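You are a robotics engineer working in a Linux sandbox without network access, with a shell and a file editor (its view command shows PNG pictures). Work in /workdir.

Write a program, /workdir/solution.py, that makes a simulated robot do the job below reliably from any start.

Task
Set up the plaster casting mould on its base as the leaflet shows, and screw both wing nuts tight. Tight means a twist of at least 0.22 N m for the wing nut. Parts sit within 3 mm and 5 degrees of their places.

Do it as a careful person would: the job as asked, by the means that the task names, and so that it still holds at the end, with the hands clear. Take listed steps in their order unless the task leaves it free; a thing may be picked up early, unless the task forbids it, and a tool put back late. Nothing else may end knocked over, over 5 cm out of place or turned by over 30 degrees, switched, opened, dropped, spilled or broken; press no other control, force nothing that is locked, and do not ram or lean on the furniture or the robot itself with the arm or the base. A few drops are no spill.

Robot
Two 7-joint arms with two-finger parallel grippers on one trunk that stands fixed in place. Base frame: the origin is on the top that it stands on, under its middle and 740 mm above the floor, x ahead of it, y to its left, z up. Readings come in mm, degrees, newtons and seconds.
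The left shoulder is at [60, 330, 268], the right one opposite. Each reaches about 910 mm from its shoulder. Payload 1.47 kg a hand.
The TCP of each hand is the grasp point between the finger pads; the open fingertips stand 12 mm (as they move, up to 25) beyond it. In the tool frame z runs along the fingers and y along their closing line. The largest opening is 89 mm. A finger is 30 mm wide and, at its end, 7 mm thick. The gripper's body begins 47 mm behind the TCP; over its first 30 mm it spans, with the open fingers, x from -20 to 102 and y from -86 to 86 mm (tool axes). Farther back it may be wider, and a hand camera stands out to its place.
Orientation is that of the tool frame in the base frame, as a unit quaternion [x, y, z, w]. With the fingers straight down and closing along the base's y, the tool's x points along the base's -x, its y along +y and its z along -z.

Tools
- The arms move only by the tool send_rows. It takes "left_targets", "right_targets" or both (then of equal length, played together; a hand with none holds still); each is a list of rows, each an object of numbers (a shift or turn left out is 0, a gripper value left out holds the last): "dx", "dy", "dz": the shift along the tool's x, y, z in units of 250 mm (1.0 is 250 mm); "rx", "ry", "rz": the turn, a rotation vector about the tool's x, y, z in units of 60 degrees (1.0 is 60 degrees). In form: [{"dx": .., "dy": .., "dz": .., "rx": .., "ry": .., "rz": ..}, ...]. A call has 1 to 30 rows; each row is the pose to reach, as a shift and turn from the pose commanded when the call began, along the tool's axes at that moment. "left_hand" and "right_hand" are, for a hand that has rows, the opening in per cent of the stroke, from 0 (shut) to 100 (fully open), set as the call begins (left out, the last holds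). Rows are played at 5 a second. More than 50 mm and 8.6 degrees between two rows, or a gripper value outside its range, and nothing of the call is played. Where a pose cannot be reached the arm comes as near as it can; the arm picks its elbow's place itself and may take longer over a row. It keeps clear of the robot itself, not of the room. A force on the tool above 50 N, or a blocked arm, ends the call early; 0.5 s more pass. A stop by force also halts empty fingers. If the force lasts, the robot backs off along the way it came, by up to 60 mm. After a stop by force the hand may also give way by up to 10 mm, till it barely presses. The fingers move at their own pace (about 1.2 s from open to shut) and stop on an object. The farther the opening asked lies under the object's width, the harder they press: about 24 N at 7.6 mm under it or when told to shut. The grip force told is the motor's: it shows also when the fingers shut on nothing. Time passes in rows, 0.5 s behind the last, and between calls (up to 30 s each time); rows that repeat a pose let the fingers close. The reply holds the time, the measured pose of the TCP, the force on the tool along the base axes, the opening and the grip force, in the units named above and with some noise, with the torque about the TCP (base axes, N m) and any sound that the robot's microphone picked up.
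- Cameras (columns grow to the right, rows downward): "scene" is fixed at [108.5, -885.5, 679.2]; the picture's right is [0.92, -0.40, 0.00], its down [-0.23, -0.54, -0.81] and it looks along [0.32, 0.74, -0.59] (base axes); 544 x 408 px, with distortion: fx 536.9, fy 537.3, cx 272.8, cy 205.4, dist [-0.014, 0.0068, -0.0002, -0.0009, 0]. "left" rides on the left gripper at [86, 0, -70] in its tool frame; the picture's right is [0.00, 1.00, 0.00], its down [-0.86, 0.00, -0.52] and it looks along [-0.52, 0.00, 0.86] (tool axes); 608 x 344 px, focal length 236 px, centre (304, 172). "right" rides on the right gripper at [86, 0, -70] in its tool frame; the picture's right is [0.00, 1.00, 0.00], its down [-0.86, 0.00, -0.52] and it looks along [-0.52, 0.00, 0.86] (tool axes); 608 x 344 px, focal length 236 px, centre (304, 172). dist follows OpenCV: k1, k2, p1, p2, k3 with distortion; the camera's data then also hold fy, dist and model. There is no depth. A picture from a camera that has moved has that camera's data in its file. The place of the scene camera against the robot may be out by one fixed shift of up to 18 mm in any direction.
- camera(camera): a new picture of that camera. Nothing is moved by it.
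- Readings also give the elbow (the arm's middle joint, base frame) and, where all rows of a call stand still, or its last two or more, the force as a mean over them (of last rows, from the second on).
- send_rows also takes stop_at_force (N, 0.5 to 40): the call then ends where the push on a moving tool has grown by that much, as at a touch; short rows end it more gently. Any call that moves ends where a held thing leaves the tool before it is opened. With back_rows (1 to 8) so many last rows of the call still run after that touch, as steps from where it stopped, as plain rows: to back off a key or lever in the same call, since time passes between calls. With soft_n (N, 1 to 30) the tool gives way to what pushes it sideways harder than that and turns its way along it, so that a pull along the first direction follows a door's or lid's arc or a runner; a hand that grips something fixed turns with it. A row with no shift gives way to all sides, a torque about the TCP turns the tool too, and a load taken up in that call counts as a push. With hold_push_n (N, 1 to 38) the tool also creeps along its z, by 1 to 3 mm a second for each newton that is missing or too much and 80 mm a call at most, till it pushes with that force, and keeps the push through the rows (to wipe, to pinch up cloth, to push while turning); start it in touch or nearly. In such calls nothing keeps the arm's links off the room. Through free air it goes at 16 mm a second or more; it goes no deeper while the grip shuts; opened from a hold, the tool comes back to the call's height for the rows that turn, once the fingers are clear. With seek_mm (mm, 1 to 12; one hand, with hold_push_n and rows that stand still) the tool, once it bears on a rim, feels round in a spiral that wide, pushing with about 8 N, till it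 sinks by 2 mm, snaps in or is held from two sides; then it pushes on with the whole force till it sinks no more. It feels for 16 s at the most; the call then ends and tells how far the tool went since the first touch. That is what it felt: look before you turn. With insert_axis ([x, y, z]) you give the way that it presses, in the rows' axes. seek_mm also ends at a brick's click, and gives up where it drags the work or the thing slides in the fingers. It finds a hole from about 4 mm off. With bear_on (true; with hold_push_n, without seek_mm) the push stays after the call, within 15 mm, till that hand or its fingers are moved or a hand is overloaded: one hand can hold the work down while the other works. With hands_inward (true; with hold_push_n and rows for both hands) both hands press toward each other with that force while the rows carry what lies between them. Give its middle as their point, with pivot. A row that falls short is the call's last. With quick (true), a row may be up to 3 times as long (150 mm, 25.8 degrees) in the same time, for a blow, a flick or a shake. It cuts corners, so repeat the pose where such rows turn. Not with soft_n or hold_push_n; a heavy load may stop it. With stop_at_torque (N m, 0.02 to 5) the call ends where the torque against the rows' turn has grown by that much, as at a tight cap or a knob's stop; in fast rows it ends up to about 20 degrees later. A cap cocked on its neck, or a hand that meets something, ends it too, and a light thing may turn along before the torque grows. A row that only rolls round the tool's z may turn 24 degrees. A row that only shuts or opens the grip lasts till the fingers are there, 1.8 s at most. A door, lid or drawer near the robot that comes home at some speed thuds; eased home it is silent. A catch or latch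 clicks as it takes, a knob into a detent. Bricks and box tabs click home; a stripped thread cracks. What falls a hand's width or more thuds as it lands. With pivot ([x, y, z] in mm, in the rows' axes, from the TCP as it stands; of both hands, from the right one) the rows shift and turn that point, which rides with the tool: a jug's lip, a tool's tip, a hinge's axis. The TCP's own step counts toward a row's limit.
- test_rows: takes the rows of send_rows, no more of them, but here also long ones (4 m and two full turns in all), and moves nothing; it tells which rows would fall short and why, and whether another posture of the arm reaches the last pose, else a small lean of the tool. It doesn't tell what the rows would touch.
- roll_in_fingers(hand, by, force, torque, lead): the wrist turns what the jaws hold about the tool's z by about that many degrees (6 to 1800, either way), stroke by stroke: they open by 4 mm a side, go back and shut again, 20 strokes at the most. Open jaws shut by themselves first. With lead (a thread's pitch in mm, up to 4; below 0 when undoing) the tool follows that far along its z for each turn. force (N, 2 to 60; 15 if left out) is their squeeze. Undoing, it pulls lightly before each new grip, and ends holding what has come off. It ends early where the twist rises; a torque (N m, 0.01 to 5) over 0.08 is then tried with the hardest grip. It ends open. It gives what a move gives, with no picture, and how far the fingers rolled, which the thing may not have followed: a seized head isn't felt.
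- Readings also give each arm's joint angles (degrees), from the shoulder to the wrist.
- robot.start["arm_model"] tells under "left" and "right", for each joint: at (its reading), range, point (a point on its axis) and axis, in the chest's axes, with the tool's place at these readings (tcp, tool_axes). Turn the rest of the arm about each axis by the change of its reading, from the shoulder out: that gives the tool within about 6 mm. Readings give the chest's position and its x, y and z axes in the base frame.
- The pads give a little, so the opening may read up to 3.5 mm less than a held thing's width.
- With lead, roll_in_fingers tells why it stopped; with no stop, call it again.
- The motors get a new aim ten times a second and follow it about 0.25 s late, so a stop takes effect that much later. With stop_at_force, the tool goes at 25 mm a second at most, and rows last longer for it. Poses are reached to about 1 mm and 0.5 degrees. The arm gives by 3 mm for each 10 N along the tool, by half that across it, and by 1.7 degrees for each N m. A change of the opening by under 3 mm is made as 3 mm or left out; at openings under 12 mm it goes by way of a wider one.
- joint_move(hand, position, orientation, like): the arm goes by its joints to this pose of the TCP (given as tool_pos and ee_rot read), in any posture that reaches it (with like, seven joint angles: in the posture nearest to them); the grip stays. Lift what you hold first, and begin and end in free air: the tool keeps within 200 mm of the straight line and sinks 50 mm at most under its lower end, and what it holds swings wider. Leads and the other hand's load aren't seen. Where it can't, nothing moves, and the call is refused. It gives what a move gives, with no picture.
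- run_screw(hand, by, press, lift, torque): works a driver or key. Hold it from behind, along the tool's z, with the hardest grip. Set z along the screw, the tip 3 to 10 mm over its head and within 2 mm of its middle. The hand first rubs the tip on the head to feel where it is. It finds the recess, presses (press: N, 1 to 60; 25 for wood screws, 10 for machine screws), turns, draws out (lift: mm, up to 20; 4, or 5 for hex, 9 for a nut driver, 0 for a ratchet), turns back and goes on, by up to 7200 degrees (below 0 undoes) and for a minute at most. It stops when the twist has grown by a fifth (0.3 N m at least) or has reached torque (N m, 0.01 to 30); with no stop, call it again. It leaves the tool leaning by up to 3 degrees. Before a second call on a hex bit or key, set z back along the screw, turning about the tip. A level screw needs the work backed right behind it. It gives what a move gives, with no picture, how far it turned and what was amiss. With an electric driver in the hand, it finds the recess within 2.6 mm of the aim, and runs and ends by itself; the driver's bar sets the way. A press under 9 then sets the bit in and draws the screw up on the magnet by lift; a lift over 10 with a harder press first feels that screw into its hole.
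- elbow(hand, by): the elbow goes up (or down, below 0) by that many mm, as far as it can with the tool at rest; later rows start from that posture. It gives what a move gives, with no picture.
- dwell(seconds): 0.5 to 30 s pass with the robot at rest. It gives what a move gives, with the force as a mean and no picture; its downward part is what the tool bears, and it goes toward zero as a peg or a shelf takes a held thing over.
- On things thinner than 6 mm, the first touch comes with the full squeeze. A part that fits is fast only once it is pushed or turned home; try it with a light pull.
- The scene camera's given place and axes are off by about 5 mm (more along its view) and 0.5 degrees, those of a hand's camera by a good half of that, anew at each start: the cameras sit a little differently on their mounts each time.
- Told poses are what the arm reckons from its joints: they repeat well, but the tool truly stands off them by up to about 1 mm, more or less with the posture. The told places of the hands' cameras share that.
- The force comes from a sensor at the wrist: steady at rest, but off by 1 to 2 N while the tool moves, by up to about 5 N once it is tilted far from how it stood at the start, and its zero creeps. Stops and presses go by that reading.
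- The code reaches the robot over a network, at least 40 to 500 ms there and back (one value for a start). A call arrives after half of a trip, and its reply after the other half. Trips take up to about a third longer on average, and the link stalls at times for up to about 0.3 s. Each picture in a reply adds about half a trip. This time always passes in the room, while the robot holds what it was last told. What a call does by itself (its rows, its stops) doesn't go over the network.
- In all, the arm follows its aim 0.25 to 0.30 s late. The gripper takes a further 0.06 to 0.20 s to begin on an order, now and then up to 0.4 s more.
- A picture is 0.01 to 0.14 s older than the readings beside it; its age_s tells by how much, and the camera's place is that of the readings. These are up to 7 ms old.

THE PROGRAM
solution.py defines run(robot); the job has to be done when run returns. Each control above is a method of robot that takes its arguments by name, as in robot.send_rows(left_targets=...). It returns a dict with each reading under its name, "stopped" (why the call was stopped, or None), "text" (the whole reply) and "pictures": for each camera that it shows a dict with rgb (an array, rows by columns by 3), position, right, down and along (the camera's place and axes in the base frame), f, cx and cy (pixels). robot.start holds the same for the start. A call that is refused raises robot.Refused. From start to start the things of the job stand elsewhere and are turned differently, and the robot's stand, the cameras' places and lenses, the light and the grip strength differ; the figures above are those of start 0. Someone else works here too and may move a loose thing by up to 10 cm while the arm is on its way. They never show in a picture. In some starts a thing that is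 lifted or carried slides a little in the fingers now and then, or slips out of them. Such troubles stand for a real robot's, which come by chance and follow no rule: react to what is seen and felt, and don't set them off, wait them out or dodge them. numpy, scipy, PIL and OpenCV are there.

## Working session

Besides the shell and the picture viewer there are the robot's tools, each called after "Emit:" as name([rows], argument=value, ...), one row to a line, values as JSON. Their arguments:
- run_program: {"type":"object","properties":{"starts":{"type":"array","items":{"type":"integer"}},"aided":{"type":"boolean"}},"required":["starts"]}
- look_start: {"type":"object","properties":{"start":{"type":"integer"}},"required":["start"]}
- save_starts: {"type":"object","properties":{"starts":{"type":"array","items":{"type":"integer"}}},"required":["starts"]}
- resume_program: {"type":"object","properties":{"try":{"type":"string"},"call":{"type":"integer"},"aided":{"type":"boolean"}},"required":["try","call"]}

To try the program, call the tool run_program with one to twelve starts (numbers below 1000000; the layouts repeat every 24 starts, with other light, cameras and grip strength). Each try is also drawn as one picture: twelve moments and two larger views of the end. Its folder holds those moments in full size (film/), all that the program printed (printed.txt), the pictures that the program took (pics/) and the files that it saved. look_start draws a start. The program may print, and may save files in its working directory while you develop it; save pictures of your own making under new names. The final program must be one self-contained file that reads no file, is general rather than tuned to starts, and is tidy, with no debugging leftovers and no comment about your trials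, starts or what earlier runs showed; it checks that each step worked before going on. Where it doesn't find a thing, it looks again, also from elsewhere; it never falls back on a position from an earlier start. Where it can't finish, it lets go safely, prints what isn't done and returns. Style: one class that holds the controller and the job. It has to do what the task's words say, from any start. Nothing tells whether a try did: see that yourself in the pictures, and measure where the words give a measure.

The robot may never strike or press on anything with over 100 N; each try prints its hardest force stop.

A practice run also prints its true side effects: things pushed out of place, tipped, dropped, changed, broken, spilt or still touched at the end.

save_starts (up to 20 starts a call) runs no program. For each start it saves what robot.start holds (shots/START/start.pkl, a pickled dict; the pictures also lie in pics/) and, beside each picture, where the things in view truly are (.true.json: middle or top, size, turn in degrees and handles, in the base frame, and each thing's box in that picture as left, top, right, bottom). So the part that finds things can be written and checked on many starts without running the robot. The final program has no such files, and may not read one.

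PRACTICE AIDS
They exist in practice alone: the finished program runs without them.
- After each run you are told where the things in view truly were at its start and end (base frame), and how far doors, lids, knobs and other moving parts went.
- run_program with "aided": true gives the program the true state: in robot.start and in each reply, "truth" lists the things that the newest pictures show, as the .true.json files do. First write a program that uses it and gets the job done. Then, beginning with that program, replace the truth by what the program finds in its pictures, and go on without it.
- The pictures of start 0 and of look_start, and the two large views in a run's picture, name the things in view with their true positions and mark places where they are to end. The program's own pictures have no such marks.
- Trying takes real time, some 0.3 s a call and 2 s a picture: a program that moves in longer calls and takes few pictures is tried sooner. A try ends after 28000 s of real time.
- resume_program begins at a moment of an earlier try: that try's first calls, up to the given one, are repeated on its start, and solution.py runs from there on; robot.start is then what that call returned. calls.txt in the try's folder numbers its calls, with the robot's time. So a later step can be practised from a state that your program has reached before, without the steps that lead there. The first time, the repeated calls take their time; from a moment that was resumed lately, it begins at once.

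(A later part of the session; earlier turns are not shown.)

```bash
cd /workdir && cat /tmp/a.txt | cut -c1-220 | tail -40
```

```text
start103_156 end   *1.0[ 290 -396   28] 0.79/0.51 [ 310 -396   28] 0.47/0.45 [ 273 -396   28] 0.47/0.53 21s
start106_127 long  *1.4[ 473 -309   20] 0.84/0.36 [ 329 -314   38] 0.13/0.21 18s
start111_251 end   *0.8[ 292 -135   40] 0.79/0.12 19s
start111_576 wing  *1.0[264  -5  10] 0.76/0.03 [ 337 -137   88] 0.27/0.25 16s
start112_142 long  *1.0[ 225 -171   37] 0.81/0.16 [ 253 -173   31] 0.39/0.13 21s
start112_204 end   *0.7[ 291 -304   27] 0.83/0.56 [ 299 -304   28] 0.55/0.52 [ 274 -305   28] 0.48/0.61 21s
start113_223 wing  *0.4[344 -82   8] 0.80/0.16 [ 266 -431   87] 0.50/0.40 14s
start113_246 wing  *1.1[430 139   8] 0.80/0.02 [ 280 -205   87] 0.56/0.36 [319 148  10] 0.48/0.46 14s
start124_379 wing  *1.0[201 -16  10] 0.75/0.03 [  97 -116   80] 0.38/0.22 [  98 -120   89] 0.27/0.15 16s
start126_066 pink  *0.9[315 193   9] 0.90/0.19 [298 206   9] 0.50/0.22 [332 180   9] 0.49/0.11 12s
start126_457 wing  *0.8[ 355 -195    8] 0.74/0.05 [124 -11  87] 0.47/0.35 [ 338 -191    8] 0.36/0.07 15s
start110_112 long  *0.6[ 294 -255   40] 0.80/0.21 19s
start110_127 long S *2.6[ 295 -255   38] 0.73/0.27 17s
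start111_306 clam  *0.8[ 121 -149   45] 0.86/0.15 [ 313 -133   45] 0.26/0.13 12s
start111_391 wing  *1.9[193  67  10] 0.76/0.03 [ 328 -131   88] 0.29/0.20 14s
start112_061 blue  *1.2[226 -87  27] 0.90/0.17 10s
start112_192 end   *0.7[ 299 -305   28] 0.81/0.52 [ 317 -305   28] 0.48/0.45 [ 282 -305   28] 0.47/0.71 19s
start112_234 end   *0.7[ 156 -114   40] 0.79/0.16 [214  -8  10] 0.59/0.09 [243  -8  10] 0.53/0.10 21s
start114_111 long  *1.3[ 208 -114   37] 0.77/0.20 18s
start114_126 long S *1.4[ 208 -114   38] 0.78/0.19 16s
start116_258 clam  *0.1[ 192 -452   14] 0.85/0.16 [ 184 -455   25] 0.58/0.09 [ 215 -444   27] 0.41/0.18 11s
start116_281 clam  *0.9[ 178 -425   30] 0.87/0.15 [ 181 -419   35] 0.59/0.13 [ 189 -428   27] 0.38/0.19 11s
```

```bash
cd /workdir && sed -n 330,405p src/vis.py; cat src/arm.py
```

```text
def colour_fit(inner, outer, outline, top):
    """How well the colours on both sides suit an edge; steep faces mirror their surroundings, so they tell nothing."""
    return np.where(top, (0.2 + 0.8 * inner) * (1 - 0.4 * outer * outline), 0.8)


def match(view, colour, edges, poses, band):
    """For each pose, how well the picture shows these edges to within band, from 0 to 1."""
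    points, across, outline, top, weight = edges
    sides = [project(view, (points + offset * across) @ poses[:, :3, :3].transpose(0, 2, 1) + poses[:, None, :3, 3])
             for offset in (-band, band)]
    inner, outer = (sample(view.rgb, side) for side in sides)
    contrast = np.clip(length(inner - outer) / (0.12 * length(inner + outer) + 4), 0, 1)
    inner, outer = (sample(colour_map(view, colour), side) for side in sides)
    good = colour_fit(inner, outer, outline, top) * np.maximum(contrast, inner - outer)
    return np.where(in_picture(view, sides[0], 0), good, 0.3) @ weight / len(weight)


def edge_offsets(view, colour, pixels, normals, outline, top, reach):
    """How many pixels along its normal each edge truly lies, and how sure that is. With no outline they are dark seams."""
    steps = np.arange(-reach - 2.0, reach + 2.01, 0.5)
    line = pixels[:, None] + steps[:, None] * normals[:, None]
    tangent = normals[:, None, ::-1] * (0.8, -0.8)
    light, likely = (sum(sample(image, line + k * tangent) for k in (-1, 0, 1)) / 3
                     for image in (view.light, colour_map(view, colour)))
    inner, outer, both = likely[:, :-8], likely[:, 8:], np.array([light ** (1 / GAMMA), light])
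    if outline is None:
        slope, fits = length(both[:, :, :-6] + both[:, :, 6:]) - 2 * length(both[:, :, 3:-3]), inner * outer
    else:
        slope, fits = length(both[:, :, 4:-2] - both[:, :, 2:-4]), colour_fit(inner, outer, outline[:, None], top[:, None])
    before, peak, after = slope[..., :-2], slope[..., 1:-1], slope[..., 2:]
    merit = (peak[1] >= before[1]) & (peak[1] > after[1]) & (peak[0] > 2.0)
    merit = merit * fits * peak[0] / (abs(peak[0]) + 10) * np.exp(-0.7 * (steps[4:-4] / reach) ** 2)
    best = np.arange(len(pixels)), merit.argmax(1)
    curve = np.minimum((before - 2 * peak + after)[1][best], -1e-6)
    return steps[4:-4][best[1]] + np.clip(0.25 * (before - after)[1][best] / curve, -0.5, 0.5), merit[best]


def edge_equations(view, colour, edges, pose, reach):
    """Pixel errors of the edges, their weights, and how a nudge of the part or of the camera changes them."""
    points, across, outline, top, weight = edges
    if len(points) < 5:
        return np.zeros(0), np.zeros(0), np.zeros(0), np.zeros((0, 6)), np.zeros((0, 6))
    local = carry(inverse(view.pose) @ pose, points)
    plane = across @ (view.pose[:3, :3].T @ pose[:3, :3]).T
    normals = unit(plane[:, :2])
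    errors, sure = edge_offsets(view, colour, project(view, carry(pose, points)), normals, outline, top, reach)
    by_point = np.c_[normals, -(normals * local[:, :2]).sum(1) / local[:, 2]] * view.focal[0] / local[:, 2:]
    in_part = by_point @ view.pose[:3, :3].T @ pose[:3, :3]
    by_part = np.c_[in_part, np.radians(np.cross(points, in_part))]
    by_camera = -np.c_[by_point, np.radians(np.cross(local, by_point))]
    sure = sure / (1 + (errors / (0.35 * reach)) ** 2) ** 2
    return errors, weight * sure, weight * np.sqrt(sure), by_part, by_camera


def all_equations(views, kind, pose, blockers, reach):
    equations = []
    for view in views:
        equations.append(edge_equations(view, kind.colour, edges_in_view(view, kind.shape, pose, blockers), pose, reach))
        if kind.shape is BASE:
            seams = SEAMS[unblocked(view, carry(pose, SEAMS), blockers)]
            across = unit(np.cross(Y, seams - carry(inverse(pose), view.pose[:3, 3])))
            equations.append(edge_equations(view, kind.colour, (seams, across, None, None, 1.0), pose, reach))
    return map(np.concatenate, zip(*equations))


def refine(views, kind, pose, frame, spread, blockers=(), reaches=(3, 3, 2, 1.5, 1.5)):
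    """Fits the pose to the pictures' edges; spread tells how far it may well shift along and turn about the frame's axes.

    Also tells how sharply the pictures then show the edges in their places, from 0 to 1."""
    relative = inverse(pose) @ frame
    axes, total = relative[:3, :3], np.zeros(6)
    freedom = np.block([[axes, np.radians(np.cross(relative[:3, 3], axes.T).T)], [0 * axes, axes]]) * spread
    for reach in reaches:
        errors, weights, sharp, by_part, _ = all_equations(views, kind, pose, blockers, reach)
        slopes = by_part @ freedom


# ---------------------------------------------------------------- the arms

HANDS = ("left", "right")
DOWN = turn(Y, 180)
POSTURE_SEEDS = ((0, 0, 70), (40, 0, 70), (-40, 0, 70), (0, 100, 40), (0, -100, 40))


def make_arm(start, hand):
    model = start["arm_model"][hand]
    chest, tool = shift(*start["chest position"]), shift(*model["tcp"])
    chest[:3, :3], tool[:3, :3] = np.transpose(start["chest axes"]), np.transpose(model["tool_axes"])
    return Record(points=carry(chest, model["point"]), axes=unit(np.array(model["axis"]) @ chest[:3, :3].T),
                  at=np.array(model["at"]), limits=np.array(model["range"]), tool=chest @ tool)


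def chain(arm, angles):
    """For each row of joint angles: a point on each joint's axis, the axes, and the tool's pose."""
    pose, points, axes = np.tile(np.eye(4), (len(angles), 1, 1)), [], []
    for point, axis, change in zip(arm.points, arm.axes, (angles - arm.at).T):
        points.append(pose[:, :3, :3] @ point + pose[:, :3, 3])
        axes.append(pose[:, :3, :3] @ axis)
        pose[:, :3, :3] = pose[:, :3, :3] @ Rotation.from_rotvec(np.outer(np.radians(change), axis)).as_matrix()
        pose[:, :3, 3] = points[-1] - pose[:, :3, :3] @ point
    return np.stack(points, 1), np.stack(axes, 1), pose @ arm.tool


def solve_joints(arm, tools, angles):
    """Joint angles for the tool poses, with the third joint kept as it is, and how strained each posture is."""
    for _ in range(22):
        points, axes, reached = chain(arm, angles)
        twist = Rotation.from_matrix(tools[:, :3, :3] @ reached[:, :3, :3].transpose(0, 2, 1)).as_rotvec()
        miss = np.c_[(tools - reached)[:, :3, 3] / 300, twist]
        slopes = np.concatenate([np.cross(axes, reached[:, None, :3, 3] - points) / 300, axes], 2)
        slopes[:, 2] = 0
        step = (slopes @ np.linalg.solve(slopes.transpose(0, 2, 1) @ slopes + 0.002 * np.eye(6), miss[..., None]))[..., 0]
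        angles = angles + np.degrees(step) * 0.5 / np.maximum(abs(step).max(1, keepdims=True), 0.5)
    angles = wrap(angles + [0, 0, 0, -90, 0, 0, 0]) + [0, 0, 0, 90, 0, 0, 0]
    spare = np.c_[arm.limits[:, 1] - angles, angles - arm.limits[:, 0], (angles[:, 3] - 44) / 2, abs(angles[:, 5]) - 8]
    spare[:, 3] += 5 - abs(angles[:, 2]) / 10  # the arm folds this much further by swinging its elbow aside
    strain = (np.clip(1 - spare / 14, 0, None) ** 2).sum(1) * 5 + abs(angles[:, 2]) / 20 + abs(angles[:, 4]) / 200
    strain += angles[:, 5] < 0
    return angles, np.where((length(miss) < 0.01) & (spare.min(1) > 0.5), strain, np.inf)


def postures(arm, *stages):
    """The easiest posture for each list of tool poses, of which each stage is reached from the one before."""
    stages = [np.repeat(tools, len(POSTURE_SEEDS), 0) for tools in stages]
    wrists = stages[0][:, :3, 3] - 220 * stages[0][:, :3, 2] - arm.points[0]
    angles = np.tile([0.0, 0, 0, 110, 0, 0, 0], (len(wrists), 1))
    angles[:, [2, 4, 5]] = np.tile(POSTURE_SEEDS, (len(wrists) // len(POSTURE_SEEDS), 1))
    angles[:, 0] = np.degrees(np.arctan2(wrists[:, 1], wrists[:, 0])) * np.sign(arm.axes[0, 2]) - 0.7 * angles[:, 2]
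    _, axes, reached = chain(arm, angles)
    sine = (np.cross(reached[:, :3, 1], stages[0][:, :3, 1]) * axes[:, 6]).sum(1)
    angles[:, 6] = np.degrees(np.arctan2(sine, (reached[:, :3, 1] * stages[0][:, :3, 1]).sum(1)))
    total = 0.0
    for number, tools in enumerate(stages):
        solved, strain = solve_joints(arm, tools, angles)
        total = total + strain + np.where((number > 0) & (abs(solved - angles).max(1) > 60), np.inf, 0)
        angles = solved
    best = total.reshape(-1, len(POSTURE_SEEDS)).argmin(1) + np.arange(0, len(total), len(POSTURE_SEEDS))
    return angles[best], total[best]
```

```bash
cd /workdir && sed -n 1,450p src/job.py
```

```text
# ---------------------------------------------------------------- how each kind of part is gripped and where it goes

def grips_across(width, tips, offsets, tilts=(0, 20, -20, 35, -35), frame=np.eye(4), cost=0.0):
    """Grips from above that close along the frame's y, with the fingertips down to that height in it.

    A hand that leans far has its camera on the upper side."""
    return [Record(pose=frame @ shift(x, 0, tips + 16 * abs(np.sin(np.radians(tilt)))) @ turn(Y, tilt) @ turn(Z, flip)
                   @ DOWN @ shift(z=-fingertip(width)), width=width, cost=cost + abs(x) / 8 + abs(tilt) / 5,
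                   name=(*frame[:3, 3].round(), width, x, tilt, flip))
            for x in offsets for tilt in tilts for flip in (0, 180) if tilt * (90 - flip) >= -30 * 90]


def odd_grips(kind, pose):
    """Grips for a part however it lies: across each of its holds that is not too steep, from above or aslant."""
    grips = []
    for spot, axis, width, depth in kind.holds:
        closing, frame = pose[:3, :3] @ axis, shift(*carry(pose, spot))
        if abs(closing[2]) < 0.75:
            up = unit(Z - closing[2] * closing)
            frame[:3, :3] = np.c_[np.cross(closing, up), closing, up]
            grips += [grip for less in (0, 3.5) for tilt in (0, 15, -15, 30, -30, 45, -45) for grip in grips_across(
                width, less - min(depth, frame[2, 3] - 0.3), [-np.clip(tilt / 2, -12, 12)], [tilt], inverse(pose) @ frame, 2 * less)]
    return grips


def make_kind(name, shape, colour, sure, count=1, **more):
    """sure: the least match that counts as seeing it; holds: place, closing line, width and depth of its odd grips;
    entry: how far above its seat it can first touch; slack: how far above its seat it may be let go;
    wide: how far outward it keeps on the way down; peck: its search step; bored: whether it goes over a stud."""
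    usual = dict(rests=[np.eye(4)], top_colour=colour, turns=(0, 180), slack=2.0, wide=0.0, peck=1.0, bored=False)
    return Record(name=name, shape=shape, colour=colour, sure=sure, count=count, **{**usual, **more})


def board(height, places):
    return dict(rests=[shift(z=RACK_FLOOR)], top_colour="varnish", holds=[
        ((side * x, 0, height / 2), *hold) for x in places for side in (1, -1) for hold in ((Z, height, 4), (Y, 9, -4))])


NUT_LYING, NUT_LEANING = shift(z=8) @ turn(X, 90), shift(z=4) @ turn(X, 30)
SILICONE = dict(grips=grips_across(47, 2, [0, 25, -25]) + grips_across(47, 8, [0, 25, -25], cost=2.0), entry=7.0, slack=5.1,
                holds=[((x, 0, 9.5), *hold) for x in (0, 45, -45) for hold in ((Y, 47, 7), (Z, 18, -6))], peck=1.8)

FOOT = make_kind("base", BASE, "wood", 0.66)
PINK = make_kind("pink mould", MOULD, "pink", 0.72, **SILICONE)
BLUE = make_kind("blue mould", MOULD, "blue", 0.72, **SILICONE)
LONG = make_kind("long board", LONG_BOARD, "brown", 0.6, 3, grips=grips_across(9, 29, [0, 25, -25, 45, -45], (0, 20, -20)),
                 entry=24.0, wide=2.5, **board(49, (15, 48, 80)))
END = make_kind("end board", END_BOARD, "brown", 0.6, 2, grips=grips_across(9, 24, [0, 29, -29], (0, 20, -20)),
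                entry=44.0, wide=1.0, peck=1.3, **board(44, (20, 42, 68)))
BLOCK = make_kind("clamp", CLAMP, "yellow", 0.6, 2, grips=grips_across(24, 34, [6]), entry=70.0, turns=(0,), peck=2.5, bored=True,
                  holds=[((6, 0, 44), Y, 24, 10), ((0, 0, 12), Y, 24, 10), ((16, 0, 49), X, 60, 10), ((0, 0, 12), X, 28, 10)])
WING_NUT = make_kind("wing nut", NUT, "steel", 0.66, 2, grips=grips_across(16, 2, [0], [0]), entry=10.0, slack=4.0, peck=2.5,
                     turns=range(0, 360, 30), rests=[NUT_LYING, np.eye(4)], bored=True, holds=[((0, 0, 16), X, 36, 8), ((0, 0, 8), Z, 16, 8)])
KINDS = (PINK, BLUE, LONG, END, BLOCK, WING_NUT)

THREAD_TOP, PITCH, TIGHT, SWEEP, PAST_WINGS, WING_LAG = 78.0, 1.0, 0.35, 200, 46, 21
PECKS = sorted(grid(range(2, -3, -1), range(-2, 3)), key=lambda step: length(step * (1, 1.1)))[:13]
WORK_AREA = ((-20, -680), (620, 400))
TRAVEL_HEIGHT = 210.0
PARKING = {"left": shift(300, 400, 330) @ turn(Z, 180) @ DOWN, "right": shift(285, -720, 330) @ turn(Z, 120) @ DOWN}
SURVEY = {"left": ((440, 140, 180), (200, 170, 90), (280, -80, 220)),
          "right": ((240, -200, 150), (440, -250, 180), (330, -440, 110))}
MOST_SETBACKS = 20


def raised(pose, height=TRAVEL_HEIGHT):
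    return shift(z=height - pose[2, 3]) @ pose


def around(pose, reach):
    return np.clip([pose[:2, 3] - reach, pose[:2, 3] + reach], *WORK_AREA)


def apart(shape, one, other):
    """How far the shape's corners move between the two poses."""
    return length(carry(one, shape.corners) - carry(other, shape.corners)).max()


def variants(kind, pose):
    return [pose @ turn(Z, degrees) for degrees in kind.turns]


def nearest_variant(kind, pose, other):
    return min([pose @ turn(Z, yaw) for yaw in kind.turns if yaw % 180 == 0], key=partial(apart, kind.shape, other))


def off_bench(tool, gap):
    return carry(tool, hand_shape(gap).corners)[:, 2].min() > -2 and tool[2, 2] < 0.2


def grip_holds(grip, gap):
    return abs(gap - grip.width) < 4.5


def rows_for(hand, steps):
    return {hand + "_targets": [dict(zip(("dx", "dy", "dz", "rx", "ry", "rz"), (step / np.repeat([250, 60], 3)).tolist()))
                                for step in steps]}


def other_than(hand):
    return HANDS[hand == "left"]


class MouldSetter:
    """A setback in any step raises RuntimeError; the work then goes on from what the cameras show."""

    def __init__(self, robot):
        self.robot = robot
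        self.reading = robot.start
        self.arms = {hand: make_arm(robot.start, hand) for hand in HANDS}
        self.body = {hand: [(POLE, np.eye(4))] + [(OWN_COLUMN if side == hand else OTHER_ARM, shift(*arm.points[0, :2]))
                                                  for side, arm in self.arms.items()] for hand in HANDS}
        self.aim = {hand: self.tool(hand) for hand in HANDS}
        self.camera = {hand: inverse(self.tool(hand)) @ told_pose(robot.start["pictures"][hand]) for hand in HANDS}
        self.misfit = {hand: np.eye(4) for hand in HANDS}
        self.bench = {}
        self.parked = set()
        self.base = Record(kind=FOOT, pose=None, seat=None, lost=None)
        self.parts = [Record(kind=kind, pose=None, seat=None, lost=None) for kind in KINDS for _ in range(kind.count)]
        self.steps = []
        self.fixtures = []
        self.overview = []
        self.load = None
        self.tried = Counter()

    # ------------------------------------------------------------ moving

    def tool(self, hand):
        pose = shift(*self.reading[hand + "_tool_pos"])
        pose[:3, :3] = Rotation.from_quat(self.reading[hand + "_ee_rot"]).as_matrix()
        return pose

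    def gap(self, hand):
        return self.reading[hand + "_finger_gap"]

    def play(self, hand, steps, gap=None, **options):
        """Plays nudges from the present aim as rows; tells whether the hand got to the last."""
        steps = np.array(steps, float)
        if gap is not None:
            options[hand + "_hand"] = float(np.clip(100 * gap / FULL_GAP, 0, 100))
        start = self.aim[hand]
        self.reading = self.robot.send_rows(**rows_for(hand, steps), **options)
        self.parked.discard(hand)
        way = steps[-1:]
        if self.reading["stopped"]:
            way = np.linspace(np.vstack([0 * steps[0], steps[:-1]]), steps, 100).reshape(-1, 6)
        got = inverse(start) @ self.tool(hand)
        twists = Rotation.from_rotvec(way[:, 3:], degrees=True).inv() * Rotation.from_matrix(got[:3, :3])
        misses = np.hypot(length(way[:, :3] - got[:3, 3]), 2 * np.degrees(twists.magnitude()))
        followed = misses.min() < 4 and "hold_push_n" not in options
        self.aim[hand] = start @ nudge(way[misses.argmin()]) if followed else self.tool(hand)
        self.check_load()
        return not self.reading["stopped"] and misses.min() < 4

    def move(self, hand, goal, pace=30.0, **options):
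        """Goes straight to the goal, by pace mm a row."""
        way = step_of(inverse(self.aim[hand]) @ goal)
        count = int(np.clip(np.ceil(max(length(way[:3]) / pace, length(way[3:]) / 8)), 1, 30))
        return self.play(hand, np.linspace(way / count, way, count), **options)

    def feel(self, hand, goal, pace=30.0, force=6.0):
        """Goes to the goal or to the first touch; tells how far above the goal the hand ends."""
        self.move(hand, goal, pace, stop_at_force=force)
        return self.tool(hand)[2, 3] - goal[2, 3]

    def approach(self, hand, goal):
        if self.feel(hand, goal) > 3 or length(self.tool(hand)[:3, 3] - goal[:3, 3]) > 4:
            raise RuntimeError("something is in the hand's way")

    def set_gap(self, hand, gap):
        if abs(self.gap(hand) - gap) > 1.5:
            self.play(hand, [np.zeros(6)], gap=gap)

    def rise(self, hand):
        if self.aim[hand][2, 3] < TRAVEL_HEIGHT - 10:
            self.move(hand, raised(self.aim[hand]))

    def reaches(self, hand, goal, anyhow=False):
        """Whether the arm can go straight to the goal or, with anyhow, reach it in some posture."""
        text = self.robot.test_rows(**rows_for(hand, [step_of(inverse(self.aim[hand]) @ goal)]))["text"]
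        return "fall short" not in text or anyhow and "another posture" in text

    def swing(self, hand, goal, angles, halve=True):
        """Goes by the joints to the goal, through the free air above all things; in two halves if need be."""
        self.rise(hand)
        try:
            self.reading = self.robot.joint_move(
                hand=hand, position=goal[:3, 3].tolist(), like=angles.tolist(),
                orientation=Rotation.from_matrix(goal[:3, :3]).as_quat().tolist())
        except self.robot.Refused:
            middle = (angles + self.reading[hand + "_joint angles"]) / 2
            halfway = raised(chain(self.arms[hand], middle[None])[2][0], TRAVEL_HEIGHT + 50)
            return (halve and self.reaches(hand, goal, True) and self.swing(hand, halfway, middle, False)
                    and self.swing(hand, goal, angles, False))
        self.parked.discard(hand)
        self.aim[hand] = self.tool(hand) if self.reading["stopped"] else goal
        self.check_load()
        return not self.reading["stopped"]

    def park(self, hand):
        if hand not in self.parked and self.swing(hand, PARKING[hand], postures(self.arms[hand], PARKING[hand][None])[0][0]):
            self.parked.add(hand)

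    def travel(self, hand, goal, angles):
        self.park(other_than(hand))
        arrived = self.swing(hand, goal, angles)
        self.tried[hand] += 0.3 * (not arrived)
        return arrived

    # ------------------------------------------------------------ looking

    def picture(self, hand):
        picture = self.robot.camera(camera=hand)["pictures"][hand]
        if hand not in self.bench:
            self.bench[hand] = bench_colour([picture, self.robot.start["pictures"][hand]])
        view = make_view(picture, self.bench[hand], self.camera[hand], self.misfit[hand], self.gap(hand))
        view.hand = hand
        return view

    def look_at(self, hand, point, yaw, distance, lean=20.0, changes=(0, 20, -20, 40, -40, 70, -70, 110, -110, 180)):
        """A picture of the point, taken with the hand turned as nearly to the yaw as the arm allows."""
        sight = carry(self.camera[hand] @ turn(X, 8), distance * Z)
        tools = np.array([shift(*point) @ turn(Z, yaw + change) @ DOWN @ turn(Y, lean) @ shift(*-sight) for change in changes])
        angles, strain = postures(self.arms[hand], tools)
        for best in np.argsort(strain + np.abs(changes) / 10):
            room = min(clearance(hand_shape(FULL_GAP), tools[best], self.fixtures, 60) - 50,
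                       clearance(hand_shape(FULL_GAP), tools[best], self.body[hand]))
            if np.isfinite(strain[best]) and room > 0 and self.travel(hand, tools[best], angles[best]):
                self.set_gap(hand, FULL_GAP)
                return [self.picture(hand)]
        return []

    def look_around(self, point, turned=0):
        """Pictures of the point from above and from as many sides as can be reached; a base nearby is located anew."""
        hand, point = HANDS[int(point[1] < 0)], (*point[:2], 20)
        views = self.look_at(hand, point, 180 + turned, 300)
        for yaw in range(turned + 60, turned + 420, 72):
            views += self.look_at(hand, point, yaw, 300, -10, (0, 15, -15, 30, -30))
        if views and self.near_base(point):
            self.update(self.base, locate_resting(views, FOOT, self.base.pose, self.obstacles(self.base)))
        return views

    def near_base(self, point):
        return self.base.pose is not None and length(point[:2] - self.base.pose[:2, 3]) < 200

    def survey(self, turned=0):
        return [view for hand in HANDS for x, y, yaw in SURVEY[hand] for view in self.look_at(hand, (x, y, 0), yaw + turned, 400)]

    def obstacles(self, without=None):
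        """The shapes and poses of all that is known to stand on the bench."""
        things = [thing for thing in [self.base, *self.parts] if thing.pose is not None]
        found = [(thing.kind.shape, thing.pose) for thing in things if thing is not without]
        return found + [(STUDS, thing.pose) for thing in things if thing is self.base] + self.fixtures

    def can_lie(self, part, pose):
        """Whether the part could lie there: on the bench or on something, and not inside anything."""
        kind, others = part.kind, [other for other in self.obstacles(part) if not (part.kind.bored and other[0] is STUDS)]
        sunk = [(shape, shift(z=GROOVE_FLOOR - BASE_TOP) @ place if shape is BASE else place) for shape, place in others]
        lowest = carry(pose, kind.shape.corners)[:, 2].min()
        borne = lowest < 8 or clearance(kind.shape, pose, [other for other in self.obstacles(part) if other[0] is not LEAFLET]) < 3
        return part is self.base or lowest > -4 and borne and clearance(kind.shape, pose, [*sunk, (POLE, np.eye(4))], 0, "core") > -1.5

    def fallen_poses(self, part, views, area, others):
        """Poses, tilted any way, that the part may have come to lie in."""
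        kind = part.kind
        alike = [(other.kind.shape, other.pose) for other in self.parts if other.kind.colour == kind.colour and other.pose is not None]
        seats = [pose for _, other, seat in self.undone() if other is kind for pose in variants(kind, self.base.pose @ seat)]
        seeds = sorted(seats, key=lambda pose: -judge(views, kind, [pose], others, 3)[0])[:2]
        seeds += [part.lost] if part.lost is not None and self.can_lie(part, part.lost) else []
        seeds += hunt(views, kind, area, others, alike, partial(self.can_lie, part))
        return seeds[:2] + [locate_fallen(views, kind, pose, others) for pose in seeds]

    def find(self, part, views, area, fallen=False):
        """The pose in the area that the views bear out best for the part, and how well they do."""
        kind, others = part.kind, [*self.obstacles(part), (POLE, np.eye(4))]
        rests = kind.rests if part.pose is None else [part.pose]
        guesses = [pose for rest in rests for pose in propose(views, kind, rest, area, 2 + 3 * kind.count)]
        guesses = [pose for pose in guesses if self.can_lie(part, pose)]
        guesses = sorted(guesses, key=lambda pose: -judge(views, kind, [pose], others)[0])[:3]
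        poses = [locate_resting(views, kind, pose, others) for pose in [part.pose, *guesses] if pose is not None]
        if fallen:
            poses = [pose for pose in poses + self.fallen_poses(part, views, area, others) if self.can_lie(part, pose)]
        scores = np.array([judge(views, kind, [pose], others)[0] for pose in poses])
        self.note("find", part, poses, scores)
        if part.pose is not None:
            scores[0] = max(scores[0] + 0.06, min(scores[0] + 0.22, kind.sure + 0.01))
        return (poses[scores.argmax()], scores.max()) if poses else (None, 0.0)

    def update(self, part, pose):
        part.pose, part.lost = pose, None
        for other in self.parts:
            if other.seat is not None:
                other.pose = self.base.pose @ other.seat

    def lose(self, part, pose=None):
        part.pose, part.seat, part.lost = None, None, part.pose if pose is None else pose

    def follow(self, part, views):
        """Finds the part again in the newest view; where it is not to be seen there, it is lost."""
        kind, before, others = part.kind, part.pose, self.obstacles(part)
        found, score = self.find(part, views[-1:], around(before, 150))
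        if score < kind.sure:
            self.lose(part)
            raise RuntimeError(f"the {kind.name} is not where it was")
        found = nearest_variant(kind, found, before)
        kept = refine(views, kind, before, level_frame(kind, before), leeway(kind, before), others)[0]
        better = judge(views[-1:], kind, [found], others)[0] - judge(views[-1:], kind, [kept], others)[0]
        self.update(part, found if better > (0.04 if apart(kind.shape, found, before) < 20 else 0.17) else kept)
        self.note("follow", part, better)

    def search(self, part):
        """Looks for a lost part from all sides, where it was last or else where a survey suggests; gives the last views."""
        fallen, turned, guess = part is not self.base, 25 * self.tried["searches"], part.lost
        self.tried["searches"] += 1
        for surveyed in (False, True):
            if surveyed:
                guess = self.find(part, self.survey(turned), WORK_AREA, fallen)[0]
            views = [] if guess is None else self.look_around(guess[:3, 3], turned)
            pose, score = self.find(part, views, around(guess, 170), fallen) if views else (None, 0.0)
            if score > part.kind.sure - min(turned / 1200, 0.08):
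                self.update(part, pose if fallen or part.lost is None else nearest_variant(part.kind, pose, part.lost))
                return views
        raise RuntimeError(f"the {part.kind.name} is not to be seen")

    def inspect(self, views):
        """Counts as lost each board and clamp that the views don't show in its seat; tells whether all are there."""
        seated = [part for part in self.parts if part.seat is not None and part.kind in (LONG, END, BLOCK) and views]
        play = nudge(grid(span(2, 1), span(2, 1), [0], [0], [0], [0]))
        scores = [judge(views, part.kind, [part.pose, *part.pose @ play], self.obstacles(part)).max() for part in seated]
        self.note("inspect", seated, scores)
        for part, score in zip(seated, scores):
            if score < 0.5:
                self.lose(part)
        return all(part.seat is not None for part in seated)

    def adjust(self, hand, views, misfit, base=None):
        self.misfit[hand] = calibrate(views, misfit, (4, 3, 2, 2, 1.5, 1.5, 1.5), base)
        for view in views:
            view.pose = view.told @ self.misfit[hand]

    def take_stock(self):
        """Finds all things, and learns from the fingers and the base how each hand's camera truly sits."""
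        self.overview = self.survey()
        views = {hand: [view for view in self.overview if view.hand == hand] for hand in HANDS}
        for hand in HANDS:
            self.adjust(hand, views[hand], rough_misfit(views[hand]))
        self.fixtures = [(LEAFLET, pose) for pose in find_leaflets(self.overview)]
        self.spot(self.base)
        if self.base.pose is None:
            self.search(self.base)
        for hand in HANDS[::-1]:
            for yaw in (90, 180, 270):
                views[hand] += self.look_at(hand, carry(self.base.pose, 10 * Z), heading(self.base.pose) + yaw, 250, 10)
            self.adjust(hand, views[hand], self.misfit[hand], self.base)
        for part in self.parts:
            self.spot(part)
        self.fixtures += [(RACK, raised(part.pose, 0)) for part in self.parts
                          if part.kind in (LONG, END) and part.pose is not None]

    def spot(self, part):
        part.pose = None
        pose, score = self.find(part, self.overview, WORK_AREA)
        part.pose = pose if score > part.kind.sure else None

    # ------------------------------------------------------------ planning

    def ease(self, hand, tools, gaps, without, sweep=0):
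        """For each tool pose: the posture above it, the best of its gaps, and a cost that is infinite if it is out."""
        tools = np.array(tools)
        stages = [tools @ turn(Z, degrees) for degrees in range(sweep, -1, -40)]
        angles, costs = postures(self.arms[hand], *stages, np.array([raised(tool) for tool in tools]))
        others, best_gaps = self.obstacles(without), [choice[-1] for choice in gaps]
        wrists = chain(self.arms[hand], angles)[0][:, 4] + np.outer(tools[:, 2, 3] - TRAVEL_HEIGHT, Z)
        for number in np.flatnonzero(np.isfinite(costs)):
            room = min(clearance(FOREARM, shift(*wrists[number]), others),
                       *(clearance(hand_shape(gaps[number][-1]), stage[number], self.body[hand]) for stage in stages))
            costs[number] += 3 - room / 10 if room > 0 else np.inf
            tightness = []
            for rank, gap in enumerate(gaps[number]):
                room = clearance(hand_shape(gap), tools[number], others + self.body[hand], 12)
                tightness.append(rank + 24 / (room + 2) if room > 0.5 and off_bench(tools[number], gap) else np.inf)
                if room >= 8:
                    break
            best_gaps[number] = gaps[number][np.argmin(tightness)]
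            costs[number] += min(tightness)
        return angles, best_gaps, costs

    def takes(self, part, sources, grips):
        """All ways to take the part up from one of the source poses, the easiest first."""
        found = []
        for hand in HANDS:
            ways = [Record(part=part, hand=hand, grip=grip, source=number) for number, source in enumerate(sources)
                    for grip in grips if off_bench(source @ grip.pose, grip.width + 7)]
            eased = self.ease(hand, [sources[way.source] @ way.grip.pose for way in ways],
                              [[way.grip.width + more for more in (22, 13, 7)] for way in ways], part) if ways else ()
            for way, way.angles, way.gap, cost in zip(ways, *eased):
                way.cost = cost + way.grip.cost + (hand in self.parked) + 3 * self.tried[hand, way.grip.name] + 2 * self.tried[hand]
            found += ways
        return sorted((way for way in found if np.isfinite(way.cost)), key=lambda way: way.cost)

    def put_costs(self, part, hand, grip, goals, sweep=0):
        tools = [shift(z=part.kind.slack) @ goal @ grip.pose for goal in goals]
        return self.ease(hand, tools, [[grip.width + 4]] * len(goals), part, sweep)[2]

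    def ways(self, part, sources, goals, grips, sweep=0, margin=0.0):
        """The ways to carry the part from a source pose to a goal pose that are within the margin of the easiest."""
        grips = [grip for grip in grips if off_bench(shift(z=part.kind.slack) @ goals[0] @ grip.pose, grip.width + 4)]
        found, put_costs = [], {}
        for way in self.takes(part, sources, grips):
            if found and way.cost + 2 > found[0].cost + margin:
                break
            key = way.hand, id(way.grip)
            if key not in put_costs:
                put_costs[key] = self.put_costs(part, way.hand, way.grip, goals, sweep).min()
            if np.isfinite(put_costs[key]):
                way.cost += put_costs[key]
                found = sorted([*found, way], key=lambda way: way.cost)
        return [way for way in found if way.cost <= found[0].cost + margin]

    def free_spots(self, part, count=8):
        """Upright poses for the part on the bare bench, clear of all things and within reach of both hands if possible."""
        shape, corner, size = part.kind.shape, np.array([60, -500]), np.array([240, 440])
        bare = np.uint8(plan_map(self.overview, "bench", 0, corner, size) > 0.45)
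        room = cv2.distanceTransform(np.pad(cv2.medianBlur(bare, 5), 1), cv2.DIST_L2, 5)[1:-1, 1:-1] * MAP_CELL
        places = grid(*map(np.arange, room.shape))[:, ::-1] * MAP_CELL + corner
        merit = np.where(room.ravel() > 25, np.minimum(room.ravel(), shape.radius + 40) - length(places - (330, 0)) / 12, -np.inf)
        spots = []
        while len(spots) < 8 * count and np.isfinite(merit.max()):
            place = places[merit.argmax()]
            merit[length(places - place) < 45] = -np.inf
            for yaw in range(0, 360, 45):
                spot = shift(*place) @ turn(Z, yaw)
                cells = (carry(spot, shape.points)[None, :, :2] - corner) / MAP_CELL
                if sample(room, cells).min() > 10 and clearance(shape, spot, self.obstacles(part)) > 15:
                    spots.append(spot)
        return spots

    def meetings(self, way, lays):
        """The ways for the other hand to take the part over in mid-air and lay it upright, the easiest first."""
        part, giver, taker = way.part, way.hand, other_than(way.hand)
        grips = [grip for grip in part.kind.grips
                 if clearance(hand_shape(grip.width + 22), grip.pose, [(hand_shape(way.grip.width + 16), way.grip.pose)]) > 12]
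        side, found = Y if giver == "left" else -Y, []
        for grip in sorted(grips, key=lambda grip: grip.cost)[:6]:
            poses = [shift(*lays[0][:2, 3], TRAVEL_HEIGHT + 20) @ nudge(np.r_[0, 0, 0, vector]) @ shift(*-part.kind.shape.middle)
                     for vector in Rotation.random(400, 0).as_rotvec(degrees=True)]
            poses = [pose for pose in poses if min(-(pose @ way.grip.pose)[:3, 2] @ side, (pose @ grip.pose)[:3, 2] @ side) > 0.3]
            if poses:
```

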